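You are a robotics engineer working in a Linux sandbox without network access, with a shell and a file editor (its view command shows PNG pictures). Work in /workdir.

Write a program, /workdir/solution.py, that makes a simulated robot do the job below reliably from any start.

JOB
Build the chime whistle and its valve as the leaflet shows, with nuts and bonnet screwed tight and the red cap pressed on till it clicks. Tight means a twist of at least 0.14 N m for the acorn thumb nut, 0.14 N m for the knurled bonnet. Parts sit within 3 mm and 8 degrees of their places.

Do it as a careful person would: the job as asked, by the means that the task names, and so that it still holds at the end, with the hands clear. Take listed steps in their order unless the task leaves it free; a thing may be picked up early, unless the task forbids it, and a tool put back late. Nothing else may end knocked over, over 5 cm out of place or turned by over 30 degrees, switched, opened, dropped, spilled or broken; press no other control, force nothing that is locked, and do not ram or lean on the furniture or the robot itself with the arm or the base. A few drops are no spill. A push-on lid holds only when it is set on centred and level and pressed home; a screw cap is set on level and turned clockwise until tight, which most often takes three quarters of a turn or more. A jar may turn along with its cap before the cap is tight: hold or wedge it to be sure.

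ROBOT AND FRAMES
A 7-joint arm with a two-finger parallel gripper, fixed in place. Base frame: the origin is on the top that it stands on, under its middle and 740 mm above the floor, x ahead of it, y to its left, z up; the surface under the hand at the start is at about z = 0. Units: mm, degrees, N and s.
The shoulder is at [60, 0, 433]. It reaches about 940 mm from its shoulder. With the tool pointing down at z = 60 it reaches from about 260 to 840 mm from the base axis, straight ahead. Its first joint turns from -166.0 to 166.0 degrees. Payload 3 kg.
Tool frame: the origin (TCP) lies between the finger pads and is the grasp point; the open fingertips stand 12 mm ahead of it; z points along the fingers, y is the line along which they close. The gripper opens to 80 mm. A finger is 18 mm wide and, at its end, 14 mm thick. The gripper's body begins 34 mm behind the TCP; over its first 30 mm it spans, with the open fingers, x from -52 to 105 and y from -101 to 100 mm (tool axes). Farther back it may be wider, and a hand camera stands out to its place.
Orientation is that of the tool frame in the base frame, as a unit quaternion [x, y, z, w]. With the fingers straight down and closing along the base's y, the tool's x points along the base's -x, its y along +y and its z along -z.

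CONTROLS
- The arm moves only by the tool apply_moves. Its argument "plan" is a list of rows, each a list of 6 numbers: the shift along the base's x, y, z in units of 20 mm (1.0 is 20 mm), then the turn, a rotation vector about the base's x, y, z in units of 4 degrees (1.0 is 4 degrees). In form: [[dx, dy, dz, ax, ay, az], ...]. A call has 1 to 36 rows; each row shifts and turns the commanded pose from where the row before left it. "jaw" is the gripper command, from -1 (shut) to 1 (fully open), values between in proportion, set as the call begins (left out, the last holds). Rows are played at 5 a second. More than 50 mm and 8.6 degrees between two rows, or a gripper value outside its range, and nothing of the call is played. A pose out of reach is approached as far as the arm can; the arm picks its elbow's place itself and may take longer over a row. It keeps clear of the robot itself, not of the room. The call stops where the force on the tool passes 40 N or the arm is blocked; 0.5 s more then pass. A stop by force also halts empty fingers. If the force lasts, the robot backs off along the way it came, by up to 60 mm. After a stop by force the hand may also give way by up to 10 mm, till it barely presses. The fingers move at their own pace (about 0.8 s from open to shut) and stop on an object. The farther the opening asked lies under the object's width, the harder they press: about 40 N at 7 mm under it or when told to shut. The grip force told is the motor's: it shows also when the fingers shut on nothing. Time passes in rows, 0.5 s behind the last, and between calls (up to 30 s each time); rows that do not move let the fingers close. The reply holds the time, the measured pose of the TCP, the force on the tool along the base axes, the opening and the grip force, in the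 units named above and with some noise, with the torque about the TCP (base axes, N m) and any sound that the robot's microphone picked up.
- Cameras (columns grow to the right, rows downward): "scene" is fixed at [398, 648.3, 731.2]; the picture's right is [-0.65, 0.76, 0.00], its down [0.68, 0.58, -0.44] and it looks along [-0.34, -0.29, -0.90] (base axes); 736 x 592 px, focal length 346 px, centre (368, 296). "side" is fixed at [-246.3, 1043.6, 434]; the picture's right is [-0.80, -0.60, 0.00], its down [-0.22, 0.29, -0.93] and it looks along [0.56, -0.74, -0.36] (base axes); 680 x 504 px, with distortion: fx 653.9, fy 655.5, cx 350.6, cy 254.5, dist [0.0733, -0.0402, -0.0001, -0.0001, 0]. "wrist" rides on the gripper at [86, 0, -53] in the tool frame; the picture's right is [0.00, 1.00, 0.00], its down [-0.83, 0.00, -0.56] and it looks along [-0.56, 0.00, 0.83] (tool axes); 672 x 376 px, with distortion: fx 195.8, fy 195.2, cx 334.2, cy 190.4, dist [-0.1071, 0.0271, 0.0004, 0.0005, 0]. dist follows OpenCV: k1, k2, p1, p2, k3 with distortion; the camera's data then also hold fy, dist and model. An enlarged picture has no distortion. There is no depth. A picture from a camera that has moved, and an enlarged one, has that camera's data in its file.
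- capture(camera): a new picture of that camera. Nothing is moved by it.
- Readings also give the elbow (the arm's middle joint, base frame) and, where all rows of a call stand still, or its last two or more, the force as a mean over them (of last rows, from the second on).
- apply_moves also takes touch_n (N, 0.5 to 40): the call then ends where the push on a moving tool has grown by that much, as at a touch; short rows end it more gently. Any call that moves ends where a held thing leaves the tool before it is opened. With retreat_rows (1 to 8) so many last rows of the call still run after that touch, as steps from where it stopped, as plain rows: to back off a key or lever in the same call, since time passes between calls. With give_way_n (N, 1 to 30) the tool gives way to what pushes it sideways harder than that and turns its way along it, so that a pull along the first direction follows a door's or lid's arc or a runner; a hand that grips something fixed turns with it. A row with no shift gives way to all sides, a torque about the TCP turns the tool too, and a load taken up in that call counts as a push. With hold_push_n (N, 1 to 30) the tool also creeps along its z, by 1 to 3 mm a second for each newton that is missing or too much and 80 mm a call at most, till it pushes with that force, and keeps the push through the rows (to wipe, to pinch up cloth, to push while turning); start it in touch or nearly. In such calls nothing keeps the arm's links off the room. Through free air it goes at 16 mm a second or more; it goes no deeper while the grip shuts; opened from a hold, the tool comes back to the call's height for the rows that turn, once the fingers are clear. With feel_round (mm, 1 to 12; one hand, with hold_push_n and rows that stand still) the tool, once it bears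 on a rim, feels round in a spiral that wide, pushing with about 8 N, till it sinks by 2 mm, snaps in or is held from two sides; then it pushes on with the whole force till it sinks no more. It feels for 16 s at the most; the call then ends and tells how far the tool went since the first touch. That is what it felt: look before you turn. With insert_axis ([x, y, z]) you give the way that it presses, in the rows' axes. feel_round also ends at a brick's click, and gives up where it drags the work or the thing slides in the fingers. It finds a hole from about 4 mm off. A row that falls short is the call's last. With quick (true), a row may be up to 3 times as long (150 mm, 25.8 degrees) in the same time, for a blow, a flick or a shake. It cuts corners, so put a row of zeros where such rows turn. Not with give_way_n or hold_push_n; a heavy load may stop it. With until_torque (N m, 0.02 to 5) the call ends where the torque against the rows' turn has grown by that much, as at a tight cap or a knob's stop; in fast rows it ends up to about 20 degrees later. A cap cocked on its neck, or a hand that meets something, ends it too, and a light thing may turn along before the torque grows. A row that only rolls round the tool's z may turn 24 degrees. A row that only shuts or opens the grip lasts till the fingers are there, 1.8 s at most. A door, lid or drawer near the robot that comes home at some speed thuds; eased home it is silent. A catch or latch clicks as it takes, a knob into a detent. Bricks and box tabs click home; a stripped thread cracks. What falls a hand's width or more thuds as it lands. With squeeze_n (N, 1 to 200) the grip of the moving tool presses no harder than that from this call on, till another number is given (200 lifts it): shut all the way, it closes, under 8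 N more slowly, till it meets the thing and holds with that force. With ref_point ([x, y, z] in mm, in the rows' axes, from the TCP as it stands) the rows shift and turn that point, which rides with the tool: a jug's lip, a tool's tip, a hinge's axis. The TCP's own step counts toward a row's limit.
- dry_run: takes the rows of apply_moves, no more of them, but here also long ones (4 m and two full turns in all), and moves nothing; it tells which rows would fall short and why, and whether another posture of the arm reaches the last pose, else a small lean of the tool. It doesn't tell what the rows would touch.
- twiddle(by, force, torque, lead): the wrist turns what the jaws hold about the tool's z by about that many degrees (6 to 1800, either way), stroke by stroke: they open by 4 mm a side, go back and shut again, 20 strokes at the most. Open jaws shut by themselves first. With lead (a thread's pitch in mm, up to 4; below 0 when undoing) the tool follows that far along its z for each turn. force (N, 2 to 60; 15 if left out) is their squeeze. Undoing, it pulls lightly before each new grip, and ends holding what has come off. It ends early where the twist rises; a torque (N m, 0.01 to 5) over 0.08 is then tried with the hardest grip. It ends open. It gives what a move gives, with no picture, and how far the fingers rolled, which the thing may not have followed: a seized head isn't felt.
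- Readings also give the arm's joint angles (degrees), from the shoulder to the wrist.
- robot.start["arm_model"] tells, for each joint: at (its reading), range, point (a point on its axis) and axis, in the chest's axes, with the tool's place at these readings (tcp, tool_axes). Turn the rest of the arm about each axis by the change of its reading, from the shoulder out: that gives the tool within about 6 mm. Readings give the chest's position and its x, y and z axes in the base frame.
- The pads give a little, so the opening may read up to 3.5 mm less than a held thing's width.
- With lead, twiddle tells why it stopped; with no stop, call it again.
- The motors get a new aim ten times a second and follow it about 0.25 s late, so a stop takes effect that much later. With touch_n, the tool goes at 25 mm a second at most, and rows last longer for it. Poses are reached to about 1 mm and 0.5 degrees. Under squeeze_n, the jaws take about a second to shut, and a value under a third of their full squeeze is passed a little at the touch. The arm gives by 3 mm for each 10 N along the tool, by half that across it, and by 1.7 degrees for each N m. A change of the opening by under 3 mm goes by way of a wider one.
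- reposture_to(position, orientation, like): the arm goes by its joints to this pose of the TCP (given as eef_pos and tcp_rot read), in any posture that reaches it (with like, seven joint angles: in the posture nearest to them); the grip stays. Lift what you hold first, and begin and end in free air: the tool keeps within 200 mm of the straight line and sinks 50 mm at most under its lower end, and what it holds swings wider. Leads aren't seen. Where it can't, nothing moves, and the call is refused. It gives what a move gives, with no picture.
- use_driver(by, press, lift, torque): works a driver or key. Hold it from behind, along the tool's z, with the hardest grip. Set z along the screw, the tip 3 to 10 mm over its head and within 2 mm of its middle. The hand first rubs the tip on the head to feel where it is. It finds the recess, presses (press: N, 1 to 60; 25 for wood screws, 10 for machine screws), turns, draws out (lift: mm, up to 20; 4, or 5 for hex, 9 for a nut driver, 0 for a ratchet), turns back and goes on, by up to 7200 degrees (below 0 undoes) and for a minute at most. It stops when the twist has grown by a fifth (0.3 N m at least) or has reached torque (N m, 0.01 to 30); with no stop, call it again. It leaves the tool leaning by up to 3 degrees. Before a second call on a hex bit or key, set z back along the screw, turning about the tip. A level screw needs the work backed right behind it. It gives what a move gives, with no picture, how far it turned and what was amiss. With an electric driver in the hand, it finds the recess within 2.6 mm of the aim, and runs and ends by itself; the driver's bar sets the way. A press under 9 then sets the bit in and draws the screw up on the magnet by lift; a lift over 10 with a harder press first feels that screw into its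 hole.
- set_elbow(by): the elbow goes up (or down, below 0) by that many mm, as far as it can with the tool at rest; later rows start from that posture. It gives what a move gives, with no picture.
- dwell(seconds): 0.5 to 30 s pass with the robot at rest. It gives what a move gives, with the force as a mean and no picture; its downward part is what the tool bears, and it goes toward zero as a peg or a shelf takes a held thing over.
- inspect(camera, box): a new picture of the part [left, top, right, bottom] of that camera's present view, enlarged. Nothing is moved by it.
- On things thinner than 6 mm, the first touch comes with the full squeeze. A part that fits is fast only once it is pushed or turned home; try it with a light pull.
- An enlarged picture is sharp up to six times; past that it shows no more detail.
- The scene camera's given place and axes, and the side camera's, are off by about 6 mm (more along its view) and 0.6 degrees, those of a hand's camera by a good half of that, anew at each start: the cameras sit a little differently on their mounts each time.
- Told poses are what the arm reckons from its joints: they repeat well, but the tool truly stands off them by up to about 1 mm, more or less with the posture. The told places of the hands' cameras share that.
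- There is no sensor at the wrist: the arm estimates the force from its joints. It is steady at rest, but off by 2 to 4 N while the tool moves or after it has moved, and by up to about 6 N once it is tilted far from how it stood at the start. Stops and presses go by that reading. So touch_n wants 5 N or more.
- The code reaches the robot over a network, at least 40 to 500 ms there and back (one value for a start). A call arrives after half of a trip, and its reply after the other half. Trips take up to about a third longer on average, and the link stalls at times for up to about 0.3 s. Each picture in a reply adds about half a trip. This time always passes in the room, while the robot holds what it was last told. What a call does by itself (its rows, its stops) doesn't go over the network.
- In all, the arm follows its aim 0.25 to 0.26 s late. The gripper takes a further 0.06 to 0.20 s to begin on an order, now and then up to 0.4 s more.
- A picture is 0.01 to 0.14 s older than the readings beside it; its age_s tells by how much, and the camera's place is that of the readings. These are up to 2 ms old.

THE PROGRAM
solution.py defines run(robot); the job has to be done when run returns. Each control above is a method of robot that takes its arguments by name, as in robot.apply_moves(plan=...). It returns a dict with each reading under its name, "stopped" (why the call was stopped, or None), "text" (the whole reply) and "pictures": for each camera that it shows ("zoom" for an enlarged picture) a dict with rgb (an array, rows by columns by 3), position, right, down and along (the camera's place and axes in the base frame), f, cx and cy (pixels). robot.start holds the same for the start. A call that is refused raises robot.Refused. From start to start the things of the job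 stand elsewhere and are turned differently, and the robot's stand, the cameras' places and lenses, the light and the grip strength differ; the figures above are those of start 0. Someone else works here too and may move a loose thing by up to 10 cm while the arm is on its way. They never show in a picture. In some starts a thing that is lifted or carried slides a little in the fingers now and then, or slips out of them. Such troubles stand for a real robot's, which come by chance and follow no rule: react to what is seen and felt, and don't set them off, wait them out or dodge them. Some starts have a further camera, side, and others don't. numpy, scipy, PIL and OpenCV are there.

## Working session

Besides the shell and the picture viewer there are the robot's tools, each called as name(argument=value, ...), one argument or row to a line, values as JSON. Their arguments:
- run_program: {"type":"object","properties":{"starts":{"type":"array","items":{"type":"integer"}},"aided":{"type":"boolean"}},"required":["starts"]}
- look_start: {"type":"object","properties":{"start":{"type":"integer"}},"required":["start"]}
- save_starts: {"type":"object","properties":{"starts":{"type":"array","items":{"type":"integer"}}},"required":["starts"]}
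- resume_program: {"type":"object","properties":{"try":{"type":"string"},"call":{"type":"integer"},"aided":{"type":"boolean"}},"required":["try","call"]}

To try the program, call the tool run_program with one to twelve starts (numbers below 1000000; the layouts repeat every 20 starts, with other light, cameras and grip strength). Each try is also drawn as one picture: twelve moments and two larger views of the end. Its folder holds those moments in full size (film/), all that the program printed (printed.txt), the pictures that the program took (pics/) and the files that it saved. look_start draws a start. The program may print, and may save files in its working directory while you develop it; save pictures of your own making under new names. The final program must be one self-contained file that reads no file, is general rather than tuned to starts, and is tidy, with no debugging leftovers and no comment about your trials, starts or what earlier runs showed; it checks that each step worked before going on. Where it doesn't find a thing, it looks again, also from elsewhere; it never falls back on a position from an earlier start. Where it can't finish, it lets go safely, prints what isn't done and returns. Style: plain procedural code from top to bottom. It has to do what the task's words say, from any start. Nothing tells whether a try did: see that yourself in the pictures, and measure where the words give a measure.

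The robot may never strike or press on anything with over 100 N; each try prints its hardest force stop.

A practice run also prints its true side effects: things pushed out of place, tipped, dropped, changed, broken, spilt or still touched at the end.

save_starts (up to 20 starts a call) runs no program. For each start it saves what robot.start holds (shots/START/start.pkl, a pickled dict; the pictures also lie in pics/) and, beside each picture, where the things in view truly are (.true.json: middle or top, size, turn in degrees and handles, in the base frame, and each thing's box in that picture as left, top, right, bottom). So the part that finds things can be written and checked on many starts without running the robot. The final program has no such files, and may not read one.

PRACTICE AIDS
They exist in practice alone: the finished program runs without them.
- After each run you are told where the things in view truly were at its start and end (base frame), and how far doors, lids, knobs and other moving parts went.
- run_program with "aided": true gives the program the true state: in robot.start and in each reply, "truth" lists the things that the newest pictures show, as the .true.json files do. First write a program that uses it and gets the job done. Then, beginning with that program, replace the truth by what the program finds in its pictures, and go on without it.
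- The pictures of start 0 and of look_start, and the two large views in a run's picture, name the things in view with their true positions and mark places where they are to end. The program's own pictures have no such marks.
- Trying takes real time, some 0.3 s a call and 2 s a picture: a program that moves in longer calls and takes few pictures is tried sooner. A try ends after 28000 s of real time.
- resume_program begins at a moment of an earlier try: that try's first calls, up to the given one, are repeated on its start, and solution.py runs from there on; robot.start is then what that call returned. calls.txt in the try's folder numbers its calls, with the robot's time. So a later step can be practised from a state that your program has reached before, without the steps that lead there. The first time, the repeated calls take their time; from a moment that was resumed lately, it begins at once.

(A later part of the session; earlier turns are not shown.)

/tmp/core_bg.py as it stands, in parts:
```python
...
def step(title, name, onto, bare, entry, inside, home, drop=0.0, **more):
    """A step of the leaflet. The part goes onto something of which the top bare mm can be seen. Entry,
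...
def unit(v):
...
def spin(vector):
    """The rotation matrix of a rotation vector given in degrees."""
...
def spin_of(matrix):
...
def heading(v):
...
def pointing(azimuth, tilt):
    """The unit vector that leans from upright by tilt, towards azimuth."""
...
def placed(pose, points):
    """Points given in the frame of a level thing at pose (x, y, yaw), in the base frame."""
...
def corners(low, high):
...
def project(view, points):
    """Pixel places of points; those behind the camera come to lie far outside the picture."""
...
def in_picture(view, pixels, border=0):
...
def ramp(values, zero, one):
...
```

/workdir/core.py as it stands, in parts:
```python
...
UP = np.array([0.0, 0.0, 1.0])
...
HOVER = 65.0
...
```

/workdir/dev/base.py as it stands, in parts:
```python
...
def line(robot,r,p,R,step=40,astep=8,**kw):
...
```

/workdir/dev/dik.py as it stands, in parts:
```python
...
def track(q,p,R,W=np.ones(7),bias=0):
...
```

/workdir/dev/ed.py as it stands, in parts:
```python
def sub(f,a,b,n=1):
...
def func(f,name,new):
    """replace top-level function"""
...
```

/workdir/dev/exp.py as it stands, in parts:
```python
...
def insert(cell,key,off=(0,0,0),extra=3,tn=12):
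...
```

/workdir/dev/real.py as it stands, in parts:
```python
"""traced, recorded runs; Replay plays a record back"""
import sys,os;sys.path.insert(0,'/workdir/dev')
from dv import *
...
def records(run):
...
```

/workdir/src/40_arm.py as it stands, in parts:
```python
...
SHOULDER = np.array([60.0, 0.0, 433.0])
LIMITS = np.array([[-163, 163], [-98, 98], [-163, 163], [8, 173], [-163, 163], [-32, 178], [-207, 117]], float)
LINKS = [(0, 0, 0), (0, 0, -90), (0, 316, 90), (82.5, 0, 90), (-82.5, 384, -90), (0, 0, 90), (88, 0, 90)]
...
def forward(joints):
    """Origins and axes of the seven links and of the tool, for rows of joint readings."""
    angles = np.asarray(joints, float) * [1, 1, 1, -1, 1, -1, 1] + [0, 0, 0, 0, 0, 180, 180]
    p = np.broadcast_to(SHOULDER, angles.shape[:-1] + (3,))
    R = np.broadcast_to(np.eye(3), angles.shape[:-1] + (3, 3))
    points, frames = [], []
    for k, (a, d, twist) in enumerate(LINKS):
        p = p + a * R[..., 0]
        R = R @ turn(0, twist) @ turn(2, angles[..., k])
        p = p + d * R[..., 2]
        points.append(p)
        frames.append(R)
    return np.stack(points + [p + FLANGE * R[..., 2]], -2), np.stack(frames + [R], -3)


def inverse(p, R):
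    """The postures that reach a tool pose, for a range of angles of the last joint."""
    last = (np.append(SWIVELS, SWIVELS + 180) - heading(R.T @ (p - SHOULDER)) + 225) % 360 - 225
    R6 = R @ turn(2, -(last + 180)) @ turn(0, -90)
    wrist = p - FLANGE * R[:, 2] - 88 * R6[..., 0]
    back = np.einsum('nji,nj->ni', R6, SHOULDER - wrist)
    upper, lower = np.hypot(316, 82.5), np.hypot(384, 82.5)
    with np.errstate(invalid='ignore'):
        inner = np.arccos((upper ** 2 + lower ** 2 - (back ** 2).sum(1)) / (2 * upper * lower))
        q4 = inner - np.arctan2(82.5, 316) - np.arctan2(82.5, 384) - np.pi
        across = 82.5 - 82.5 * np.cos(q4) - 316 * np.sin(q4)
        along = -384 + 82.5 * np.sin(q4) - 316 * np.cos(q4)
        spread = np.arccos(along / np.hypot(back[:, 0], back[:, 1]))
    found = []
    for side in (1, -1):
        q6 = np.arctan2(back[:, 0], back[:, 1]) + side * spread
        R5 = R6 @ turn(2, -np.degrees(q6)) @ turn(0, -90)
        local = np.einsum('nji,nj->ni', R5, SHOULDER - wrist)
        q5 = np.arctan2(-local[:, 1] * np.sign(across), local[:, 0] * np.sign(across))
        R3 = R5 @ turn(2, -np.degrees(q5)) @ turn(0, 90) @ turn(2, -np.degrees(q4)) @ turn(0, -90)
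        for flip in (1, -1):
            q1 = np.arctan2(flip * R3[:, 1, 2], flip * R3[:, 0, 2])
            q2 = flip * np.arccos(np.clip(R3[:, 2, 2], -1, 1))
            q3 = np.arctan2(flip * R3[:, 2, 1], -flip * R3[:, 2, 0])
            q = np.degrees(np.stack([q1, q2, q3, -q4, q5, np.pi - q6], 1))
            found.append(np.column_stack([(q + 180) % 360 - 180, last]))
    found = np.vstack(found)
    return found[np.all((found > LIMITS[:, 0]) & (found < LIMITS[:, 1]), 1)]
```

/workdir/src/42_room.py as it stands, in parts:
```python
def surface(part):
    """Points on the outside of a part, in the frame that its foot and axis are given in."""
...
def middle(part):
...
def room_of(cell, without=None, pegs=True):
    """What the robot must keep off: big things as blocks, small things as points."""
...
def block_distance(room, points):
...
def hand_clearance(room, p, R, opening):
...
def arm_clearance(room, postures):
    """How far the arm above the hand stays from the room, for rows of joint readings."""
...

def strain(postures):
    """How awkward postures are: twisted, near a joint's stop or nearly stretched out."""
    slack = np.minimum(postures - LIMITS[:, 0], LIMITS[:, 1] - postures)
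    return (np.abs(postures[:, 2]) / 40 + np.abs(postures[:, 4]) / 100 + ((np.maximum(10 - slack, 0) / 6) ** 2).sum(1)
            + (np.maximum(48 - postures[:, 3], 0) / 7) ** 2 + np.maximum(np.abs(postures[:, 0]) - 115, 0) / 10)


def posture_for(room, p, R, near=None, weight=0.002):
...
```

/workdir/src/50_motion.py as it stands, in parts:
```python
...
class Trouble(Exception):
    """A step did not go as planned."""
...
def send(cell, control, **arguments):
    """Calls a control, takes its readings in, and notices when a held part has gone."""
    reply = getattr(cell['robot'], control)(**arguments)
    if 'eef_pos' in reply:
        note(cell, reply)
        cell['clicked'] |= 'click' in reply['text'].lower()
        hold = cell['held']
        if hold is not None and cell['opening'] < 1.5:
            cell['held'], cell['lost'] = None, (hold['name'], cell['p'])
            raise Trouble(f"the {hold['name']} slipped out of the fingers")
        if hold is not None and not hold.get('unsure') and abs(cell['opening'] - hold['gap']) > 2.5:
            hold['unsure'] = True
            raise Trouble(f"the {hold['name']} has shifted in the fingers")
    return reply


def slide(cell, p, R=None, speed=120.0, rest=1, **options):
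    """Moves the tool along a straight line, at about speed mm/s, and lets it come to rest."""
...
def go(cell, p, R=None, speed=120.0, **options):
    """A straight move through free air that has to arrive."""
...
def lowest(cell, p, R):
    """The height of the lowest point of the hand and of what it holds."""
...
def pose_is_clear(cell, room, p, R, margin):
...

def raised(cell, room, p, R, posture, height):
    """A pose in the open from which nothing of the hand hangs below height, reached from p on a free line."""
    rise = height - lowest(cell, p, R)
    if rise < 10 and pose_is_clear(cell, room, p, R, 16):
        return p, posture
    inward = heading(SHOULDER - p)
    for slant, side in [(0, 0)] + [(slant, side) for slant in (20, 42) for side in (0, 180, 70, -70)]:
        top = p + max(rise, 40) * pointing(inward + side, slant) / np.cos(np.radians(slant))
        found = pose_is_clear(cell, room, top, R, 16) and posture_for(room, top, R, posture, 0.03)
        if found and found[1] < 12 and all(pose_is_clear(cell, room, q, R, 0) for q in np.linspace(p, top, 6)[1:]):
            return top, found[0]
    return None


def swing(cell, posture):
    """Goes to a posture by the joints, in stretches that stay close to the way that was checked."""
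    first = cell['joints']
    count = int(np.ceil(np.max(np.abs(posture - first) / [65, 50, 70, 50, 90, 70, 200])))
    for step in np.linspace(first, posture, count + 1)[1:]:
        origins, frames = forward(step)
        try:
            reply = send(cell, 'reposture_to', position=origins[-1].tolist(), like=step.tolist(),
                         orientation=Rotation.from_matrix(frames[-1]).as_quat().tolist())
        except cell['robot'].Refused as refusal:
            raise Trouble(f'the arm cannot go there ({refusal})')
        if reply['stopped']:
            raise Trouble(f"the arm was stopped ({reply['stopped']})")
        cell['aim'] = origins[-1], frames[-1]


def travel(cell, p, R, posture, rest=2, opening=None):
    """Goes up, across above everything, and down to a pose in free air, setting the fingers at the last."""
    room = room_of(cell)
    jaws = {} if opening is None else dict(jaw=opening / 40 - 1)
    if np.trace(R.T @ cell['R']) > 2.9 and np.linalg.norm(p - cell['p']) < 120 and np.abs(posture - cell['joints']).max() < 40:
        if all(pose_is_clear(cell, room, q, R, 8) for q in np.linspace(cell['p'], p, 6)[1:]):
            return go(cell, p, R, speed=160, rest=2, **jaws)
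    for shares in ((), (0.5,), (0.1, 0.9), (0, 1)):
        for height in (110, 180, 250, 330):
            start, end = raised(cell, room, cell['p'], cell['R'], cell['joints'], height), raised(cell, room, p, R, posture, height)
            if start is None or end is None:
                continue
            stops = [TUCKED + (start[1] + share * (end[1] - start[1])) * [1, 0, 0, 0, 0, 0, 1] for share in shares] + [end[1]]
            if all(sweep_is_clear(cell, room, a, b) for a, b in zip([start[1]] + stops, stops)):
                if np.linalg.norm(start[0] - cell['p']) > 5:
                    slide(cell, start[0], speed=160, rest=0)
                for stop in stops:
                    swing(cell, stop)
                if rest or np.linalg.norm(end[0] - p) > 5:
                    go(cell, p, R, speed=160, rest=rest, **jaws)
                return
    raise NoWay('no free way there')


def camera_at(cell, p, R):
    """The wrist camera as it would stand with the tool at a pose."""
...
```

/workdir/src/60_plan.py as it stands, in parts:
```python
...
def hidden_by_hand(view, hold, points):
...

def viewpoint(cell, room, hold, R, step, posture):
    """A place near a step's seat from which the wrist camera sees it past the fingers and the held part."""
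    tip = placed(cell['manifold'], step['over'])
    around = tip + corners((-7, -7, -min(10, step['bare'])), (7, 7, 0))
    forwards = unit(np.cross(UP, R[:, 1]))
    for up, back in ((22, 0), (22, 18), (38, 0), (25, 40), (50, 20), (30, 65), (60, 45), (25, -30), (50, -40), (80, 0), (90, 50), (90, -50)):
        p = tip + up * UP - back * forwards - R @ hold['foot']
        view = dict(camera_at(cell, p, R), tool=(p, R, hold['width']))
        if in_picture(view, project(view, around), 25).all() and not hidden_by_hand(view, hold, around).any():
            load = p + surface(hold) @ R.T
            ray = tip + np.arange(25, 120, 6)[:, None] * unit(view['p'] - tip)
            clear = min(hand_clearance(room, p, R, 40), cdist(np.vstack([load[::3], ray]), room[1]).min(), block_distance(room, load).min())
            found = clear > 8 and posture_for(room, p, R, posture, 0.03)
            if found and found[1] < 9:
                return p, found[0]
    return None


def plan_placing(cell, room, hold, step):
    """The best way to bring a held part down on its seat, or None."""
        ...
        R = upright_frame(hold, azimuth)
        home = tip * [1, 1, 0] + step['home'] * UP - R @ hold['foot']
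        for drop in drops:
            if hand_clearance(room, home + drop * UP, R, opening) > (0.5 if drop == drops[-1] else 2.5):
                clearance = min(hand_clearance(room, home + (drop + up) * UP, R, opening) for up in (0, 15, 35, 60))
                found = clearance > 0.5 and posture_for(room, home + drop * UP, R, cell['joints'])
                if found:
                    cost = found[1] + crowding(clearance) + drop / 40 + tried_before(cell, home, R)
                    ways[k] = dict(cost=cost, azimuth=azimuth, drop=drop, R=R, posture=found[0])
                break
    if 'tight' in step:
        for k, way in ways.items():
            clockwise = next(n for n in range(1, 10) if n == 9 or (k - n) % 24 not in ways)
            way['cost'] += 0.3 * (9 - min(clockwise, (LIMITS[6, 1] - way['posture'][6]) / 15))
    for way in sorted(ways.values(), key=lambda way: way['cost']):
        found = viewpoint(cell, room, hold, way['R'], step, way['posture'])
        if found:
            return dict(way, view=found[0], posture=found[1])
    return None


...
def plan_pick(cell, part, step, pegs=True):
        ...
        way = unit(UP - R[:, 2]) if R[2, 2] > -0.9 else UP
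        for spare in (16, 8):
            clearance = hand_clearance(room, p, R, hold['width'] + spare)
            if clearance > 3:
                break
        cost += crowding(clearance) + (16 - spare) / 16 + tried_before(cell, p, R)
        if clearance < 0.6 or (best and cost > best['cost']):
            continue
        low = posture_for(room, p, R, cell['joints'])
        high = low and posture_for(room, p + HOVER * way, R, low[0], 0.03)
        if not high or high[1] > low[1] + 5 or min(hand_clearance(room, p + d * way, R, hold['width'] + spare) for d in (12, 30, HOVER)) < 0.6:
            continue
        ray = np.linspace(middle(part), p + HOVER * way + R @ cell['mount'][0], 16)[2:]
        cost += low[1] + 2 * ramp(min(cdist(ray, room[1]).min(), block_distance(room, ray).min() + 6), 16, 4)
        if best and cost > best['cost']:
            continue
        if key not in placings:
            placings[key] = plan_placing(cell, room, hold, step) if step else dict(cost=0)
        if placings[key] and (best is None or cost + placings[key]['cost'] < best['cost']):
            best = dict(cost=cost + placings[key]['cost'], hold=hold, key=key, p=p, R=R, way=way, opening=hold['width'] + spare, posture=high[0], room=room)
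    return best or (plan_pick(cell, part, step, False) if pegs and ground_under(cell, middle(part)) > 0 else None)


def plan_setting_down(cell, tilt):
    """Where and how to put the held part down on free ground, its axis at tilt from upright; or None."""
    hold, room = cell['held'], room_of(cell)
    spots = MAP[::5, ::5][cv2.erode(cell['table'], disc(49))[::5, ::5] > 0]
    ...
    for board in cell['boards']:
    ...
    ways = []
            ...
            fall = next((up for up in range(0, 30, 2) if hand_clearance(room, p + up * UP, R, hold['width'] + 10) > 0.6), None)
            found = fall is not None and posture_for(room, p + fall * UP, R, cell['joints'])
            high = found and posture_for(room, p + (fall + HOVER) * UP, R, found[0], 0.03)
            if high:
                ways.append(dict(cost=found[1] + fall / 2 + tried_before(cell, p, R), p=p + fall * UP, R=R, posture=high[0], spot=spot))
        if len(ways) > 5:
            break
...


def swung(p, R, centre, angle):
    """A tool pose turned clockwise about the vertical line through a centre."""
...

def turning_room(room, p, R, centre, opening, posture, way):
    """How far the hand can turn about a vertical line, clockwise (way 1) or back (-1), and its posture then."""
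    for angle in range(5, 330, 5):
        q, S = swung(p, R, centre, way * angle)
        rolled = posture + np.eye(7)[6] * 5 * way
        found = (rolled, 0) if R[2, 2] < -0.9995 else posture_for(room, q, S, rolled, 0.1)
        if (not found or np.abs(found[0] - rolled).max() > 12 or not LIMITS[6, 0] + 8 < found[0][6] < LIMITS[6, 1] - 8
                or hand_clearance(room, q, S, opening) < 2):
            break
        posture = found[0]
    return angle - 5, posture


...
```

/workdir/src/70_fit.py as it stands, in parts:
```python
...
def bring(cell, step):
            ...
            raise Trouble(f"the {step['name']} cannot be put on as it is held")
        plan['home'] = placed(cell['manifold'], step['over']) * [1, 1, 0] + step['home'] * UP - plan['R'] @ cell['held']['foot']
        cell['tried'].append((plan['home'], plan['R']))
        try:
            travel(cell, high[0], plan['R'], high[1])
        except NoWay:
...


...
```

```bash
cd /workdir; cp -r src src_old2; cat > /tmp/e1.py <<'E'
import sys;sys.path.insert(0,'/workdir/dev')
from ed import *
sub('40_arm.py',"LIMITS = np.array([[-163, 163], [-98, 98], [-163, 163], [8, 173], [-163, 163], [-32, 178], [-207, 117]], float)",
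"LIMITS = np.array([[-161, 161], [-97, 97], [-161, 161], [8, 171.5], [-161, 161], [-30, 177], [-205, 115]], float)\nSENSES = np.array([1, 1, 1, -1, 1, -1, 1])")
sub('40_arm.py',"* [1, 1, 1, -1, 1, -1, 1] +","* SENSES +")
sub('40_arm.py',"def inverse(p, R):",'''def track(posture, p, R):
    """The postures that the arm passes on a straight move to a tool pose; None if a joint would meet its stop."""
    origins, frames = forward(posture)
    start, start_R = origins[-1], frames[-1]
    low, high = np.minimum(LIMITS[:, 0], posture) - 0.8, np.maximum(LIMITS[:, 1], posture) + 0.8
    twist, postures = spin_of(R @ start_R.T), []
    count = int(max(np.linalg.norm(p - start) / 11, np.linalg.norm(twist) / 4)) + 1
    for share in np.minimum(np.arange(1, count + 2) / count, 1):
        axes = frames[:7, :, 2] * SENSES[:, None]
        jacobian = np.vstack([np.cross(axes, origins[-1] - origins[:7]).T, 300 * axes.T])
        error = np.append(start + share * (p - start) - origins[-1], 300 * np.radians(spin_of(spin(share * twist) @ start_R @ frames[-1].T)))
        change = np.degrees(jacobian.T @ np.linalg.solve(jacobian @ jacobian.T + np.eye(6), error))
        posture = posture + change
        if np.abs(change).max() > 13 or np.any((posture < low) | (posture > high)):
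            return None
        origins, frames = forward(posture)
        postures.append(posture)
    return np.array(postures)


def inverse(p, R):''')
func('42_room.py','strain','''
def strain(postures):
    """How awkward postures are: twisted, near a joint's stop or nearly stretched out."""
    slack = np.minimum(postures - LIMITS[:, 0], LIMITS[:, 1] - postures)
    return (np.abs(postures[:, 2]) / 40 + np.abs(postures[:, 4]) / 70 + ((np.maximum(8 - slack, 0) / 5.5) ** 2).sum(1)
            + (np.maximum(48 - postures[:, 3], 0) / 7) ** 2 + np.maximum(np.abs(postures[:, 0]) - 115, 0) / 10)
''')
func('42_room.py','posture_for','''
def posture_after(room, posture, p, R):
    """The posture that a straight move ends in; None if the arm cannot make it or does not stay clear."""
    postures = track(posture, p, R)
    return None if postures is None or arm_clearance(room, postures[::-4]).min() < 0 else postures[-1]


def posture_for(room, p, R, near, weight=0.002, onward=()):
    """The easiest posture that keeps the arm clear, and its cost; or None. With places onward, the tool
    must be able to go on to them in straight moves, and the posture given is that at the last of them."""
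    postures = inverse(p, R)
    if len(postures) == 0 or len(onward) and len(inverse(onward[-1], R)) == 0:
        return None
    cost = strain(postures) + weight * np.abs(postures - near).sum(1)
    for _ in range(7):
        first, least = postures[cost.argmin()], cost.min()
        posture = first if arm_clearance(room, first[None])[0] > 0 else None
        for place in onward:
            posture = posture if posture is None else posture_after(room, posture, place, R)
        if posture is not None:
            return posture, least + max(0, np.diff(strain(np.array([first, posture])))[0]) / 2
        other = np.abs(postures - first).max(1) > 18
        postures, cost = postures[other], cost[other]
        if len(cost) == 0:
            break
    return None
''')
func('50_motion.py','raised','''
def raised(cell, room, p, R, posture, height):
    """A pose in the open from which nothing of the hand hangs below height, reached from p on a free line."""
    rise = height - lowest(cell, p, R)
    if rise < 10 and pose_is_clear(cell, room, p, R, 16):
        return p, posture
    inward = heading(SHOULDER - p)
    for slant, side in [(0, 0)] + [(slant, side) for slant in (20, 42, 60) for side in (0, 180, 120, -120, 60, -60)]:
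        top = p + max(rise, 40) * pointing(inward + side, slant) / np.cos(np.radians(slant))
        after = posture_after(room, posture, top, R) if pose_is_clear(cell, room, top, R, 16) else None
        if after is not None and after[3] > 28 and all(pose_is_clear(cell, room, q, R, 0) for q in np.linspace(p, top, 6)[1:]):
            return top, after
    return None
''')
func('50_motion.py','swing','''
def swing(cell, posture):
    """Goes to a posture by the joints, in stretches that stay close to the way that was checked."""
    first = cell['joints']
    done, stretch = 0.0, 1 / max(1, np.ceil(np.max(np.abs(posture - first) / [65, 50, 70, 50, 90, 70, 200])))
    while done < 0.999:
        like = first + min(done + stretch, 1) * (posture - first)
        origins, frames = forward(like)
        try:
            reply = send(cell, 'reposture_to', position=origins[-1].tolist(), like=like.tolist(),
                         orientation=Rotation.from_matrix(frames[-1]).as_quat().tolist())
        except cell['robot'].Refused:
            if stretch * np.abs(posture - first).max() > 12:
                stretch /= 2
                continue
            reply = slide(cell, origins[-1], frames[-1], rest=0)
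        if reply['stopped']:
            raise Trouble(f"the arm was stopped ({reply['stopped']})")
        done, cell['aim'] = done + stretch, (origins[-1], frames[-1])
''')
sub('50_motion.py','''    if np.trace(R.T @ cell['R']) > 2.9 and np.linalg.norm(p - cell['p']) < 120 and np.abs(posture - cell['joints']).max() < 40:
        if all(pose_is_clear(cell, room, q, R, 8) for q in np.linspace(cell['p'], p, 6)[1:]):
            return go(cell, p, R, speed=160, rest=2, **jaws)
''','''    if np.trace(R.T @ cell['R']) > 2.9 and np.linalg.norm(p - cell['p']) < 120:
        after = posture_after(room, cell['joints'], p, R)
        if after is not None and np.abs(posture - after).max() < 12 and all(
                pose_is_clear(cell, room, q, R, 8) for q in np.linspace(cell['p'], p, 6)[1:]):
            return go(cell, p, R, speed=160, rest=2, **jaws)
''')
sub('50_motion.py',"cell['clicked'] |= 'click' in reply['text'].lower()","cell['clicked'] |= any(sound in str(reply.get('heard')).lower() for sound in ('snap', 'click'))")
func('60_plan.py','viewpoint','''
def viewpoint(cell, room, hold, R, step):
    """A place near a step's seat from which the wrist camera sees it past the fingers and the held part."""
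    tip = placed(cell['manifold'], step['over'])
    around = tip + corners((-7, -7, -min(10, step['bare'])), (7, 7, 0))
    forwards, above = unit(np.cross(UP, R[:, 1])), tip - R @ hold['foot']
    for up, back in ((22, 0), (22, 18), (38, 0), (25, 40), (50, 20), (30, 65), (60, 45), (25, -30), (50, -40), (80, 0), (90, 50), (90, -50)):
        p = above + up * UP - back * forwards
        view = dict(camera_at(cell, p, R), tool=(p, R, hold['width']))
        if in_picture(view, project(view, around), 25).all() and not hidden_by_hand(view, hold, around).any():
            load = p + surface(hold) @ R.T
            ray = tip + np.arange(25, 120, 6)[:, None] * unit(view['p'] - tip)
            if min(hand_clearance(room, p, R, 40), cdist(np.vstack([load[::3], ray]), room[1]).min(), block_distance(room, load).min()) > 8:
                return [above + up * UP, p]
    return None
''')
sub('60_plan.py',"ways[k] = dict(cost=cost, azimuth=azimuth, drop=drop, R=R, posture=found[0])","ways[k] = dict(cost=cost, azimuth=azimuth, drop=drop, R=R, home=home, found=found)")
sub('60_plan.py',"way['posture'][6]","way['found'][0][6]")
sub('60_plan.py','''    for way in sorted(ways.values(), key=lambda way: way['cost']):
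        found = viewpoint(cell, room, hold, way['R'], step, way['posture'])
        if found:
            return dict(way, view=found[0], posture=found[1])
    return None
''','''    best = None
    for way in sorted(ways.values(), key=lambda way: way['cost']):
        if best and best['cost'] < way['cost'] + 0.5:
            break
        places = viewpoint(cell, room, hold, way['R'], step)
        found = places and posture_for(room, way['home'] + way['drop'] * UP, way['R'], cell['joints'], onward=places)
        high = found and raised(dict(cell, held=hold, opening=hold['width']), room, places[1], way['R'], found[0], 170)
        if high and (best is None or way['cost'] + found[1] - way['found'][1] < best['cost']):
            best = dict(way, cost=way['cost'] + found[1] - way['found'][1], view=places[1], high=high)
    return best
''')
sub('60_plan.py','''        low = posture_for(room, p, R, cell['joints'])
        high = low and posture_for(room, p + HOVER * way, R, low[0], 0.03)
        if not high or high[1] > low[1] + 5 or min(hand_clearance(room, p + d * way, R, hold['width'] + spare) for d in (12, 30, HOVER)) < 0.6:
            continue
        ray = np.linspace(middle(part), p + HOVER * way + R @ cell['mount'][0], 16)[2:]
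        cost += low[1] + 2 * ramp(min(cdist(ray, room[1]).min(), block_distance(room, ray).min() + 6), 16, 4)
        if best and cost > best['cost']:
            continue
''','''        if min(hand_clearance(room, p + d * way, R, hold['width'] + spare) for d in (12, 30, HOVER)) < 0.6:
            continue
        high = posture_for(room, p, R, cell['joints'], onward=[p + HOVER * way])
        if not high:
            continue
        ray = np.linspace(middle(part), p + HOVER * way + R @ cell['mount'][0], 16)[2:]
        cost += high[1] + 2 * ramp(min(cdist(ray, room[1]).min(), block_distance(room, ray).min() + 6), 16, 4)
        if best and cost > best['cost'] or not raised(dict(cell, held=hold, opening=hold['width']), room, p + HOVER * way, R, high[0], 110):
            continue
''')
sub('60_plan.py',", posture=high[0], room=room)",", posture=high[0])")
sub('60_plan.py','''            found = fall is not None and posture_for(room, p + fall * UP, R, cell['joints'])
            high = found and posture_for(room, p + (fall + HOVER) * UP, R, found[0], 0.03)
            if high:
                ways.append(dict(cost=found[1] + fall''','''            high = fall is not None and posture_for(room, p + fall * UP, R, cell['joints'], onward=[p + (fall + HOVER) * UP])
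            if high:
                ways.append(dict(cost=high[1] + fall''')
func('60_plan.py','turning_room','''
def turning_room(room, p, R, centre, opening, posture, way):
    """How far the hand can turn about a vertical line, clockwise (way 1) or back (-1), and its posture then."""
    for angle in range(5, 330, 5):
        q, S = swung(p, R, centre, way * angle)
        after = posture + np.eye(7)[6] * 5 * way if R[2, 2] < -0.9995 else posture_after(room, posture, q, S)
        if after is None or not LIMITS[6, 0] + 6 < after[6] < LIMITS[6, 1] - 6 or hand_clearance(room, q, S, opening) < 2:
            break
        posture = after
    return angle - 5, posture
''')
sub('70_fit.py','''        room = room_of(cell)
        plan = plan_placing(cell, room, cell['held'], step)
        high = plan and raised(cell, room, plan['view'], plan['R'], plan['posture'], 170)
        if not high:
''','''        plan = plan_placing(cell, room_of(cell), cell['held'], step)
        if plan is None:
''')
sub('70_fit.py','''        plan['home'] = placed(cell['manifold'], step['over']) * [1, 1, 0] + step['home'] * UP - plan['R'] @ cell['held']['foot']
''','')
sub('70_fit.py',"travel(cell, high[0], plan['R'], high[1])","travel(cell, plan['high'][0], plan['R'], plan['high'][1])")
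E
python3 /tmp/e1.py; sh build.sh; grep -n "posture_for" src/*.py | cut -c1-170; grep -n -B3 -A12 'red cap: done' runs/020_start31/trace.txt | tail -5 | cut -c1-200; python3 - <<'E'
import sys;sys.path.insert(0,'/workdir/dev')
from real import *
for run in ('020_start31','020_start12'):
    print(set(str(r.get('heard')) for c,a,r in records(run)))
E
```

```text
src/42_room.py:80:def posture_for(room, p, R, near, weight=0.002, onward=()):
src/55_survey.py:8:        swing(cell, posture_for(room_of(cell), p, R, cell['joints'])[0])
src/55_survey.py:25:            found = posture_for(room, p, R, cell['joints'])
src/55_survey.py:81:                found = posture_for(room, p, R, cell['joints'], 0.006)
src/60_plan.py:67:                found = clearance > 0.5 and posture_for(room, home + drop * UP, R, cell['joints'])
src/60_plan.py:81:        found = places and posture_for(room, way['home'] + way['drop'] * UP, way['R'], cell['joints'], onward=places)
src/60_plan.py:133:        high = posture_for(room, p, R, cell['joints'], onward=[p + HOVER * way])
src/60_plan.py:162:            high = fall is not None and posture_for(room, p + fall * UP, R, cell['joints'], onward=[p + (fall + HOVER) * UP])
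src/60_plan.py:195:                found = hand_clearance(room, p, R, opening) > 2 and posture_for(room, p, R, cell['joints'])
src/80_screw.py:38:    travel(cell, p + 50 * UP, R, posture_for(room_of(cell), p + 50 * UP, R, plan['posture'], 0.1)[0], opening=plan['opening'] + 6)
src/80_screw.py:68:        found = posture_for(room, top + 30 * UP, tool_frame(azimuth), cell['joints'], 0.01)
{'None'}
{'thud', 'None', 'snap'}
```

```bash
cd /workdir; tail -5 /tmp/o_3.txt | cut -c1-200; awk '/## plunger: done/,0' runs/020_start31/trace.txt | cut -c1-215 | grep -v inspect | sed 's/joi=.*//' | sed -n 8,200p
```

```text
    reply = getattr(cell['robot'], control)(**arguments)
  File "/workdir/dev/mock.py", line 138, in apply_moves
    k=s.on['step'];s.turned[k]=s.turned.get(k,0)-a[2];st=[x for x in STEPS if x['title']==k][0];need=(st['home']-st['tight'])*360
                                                                                                                 ~~^^^^^^^^^
KeyError: 'tight'
```

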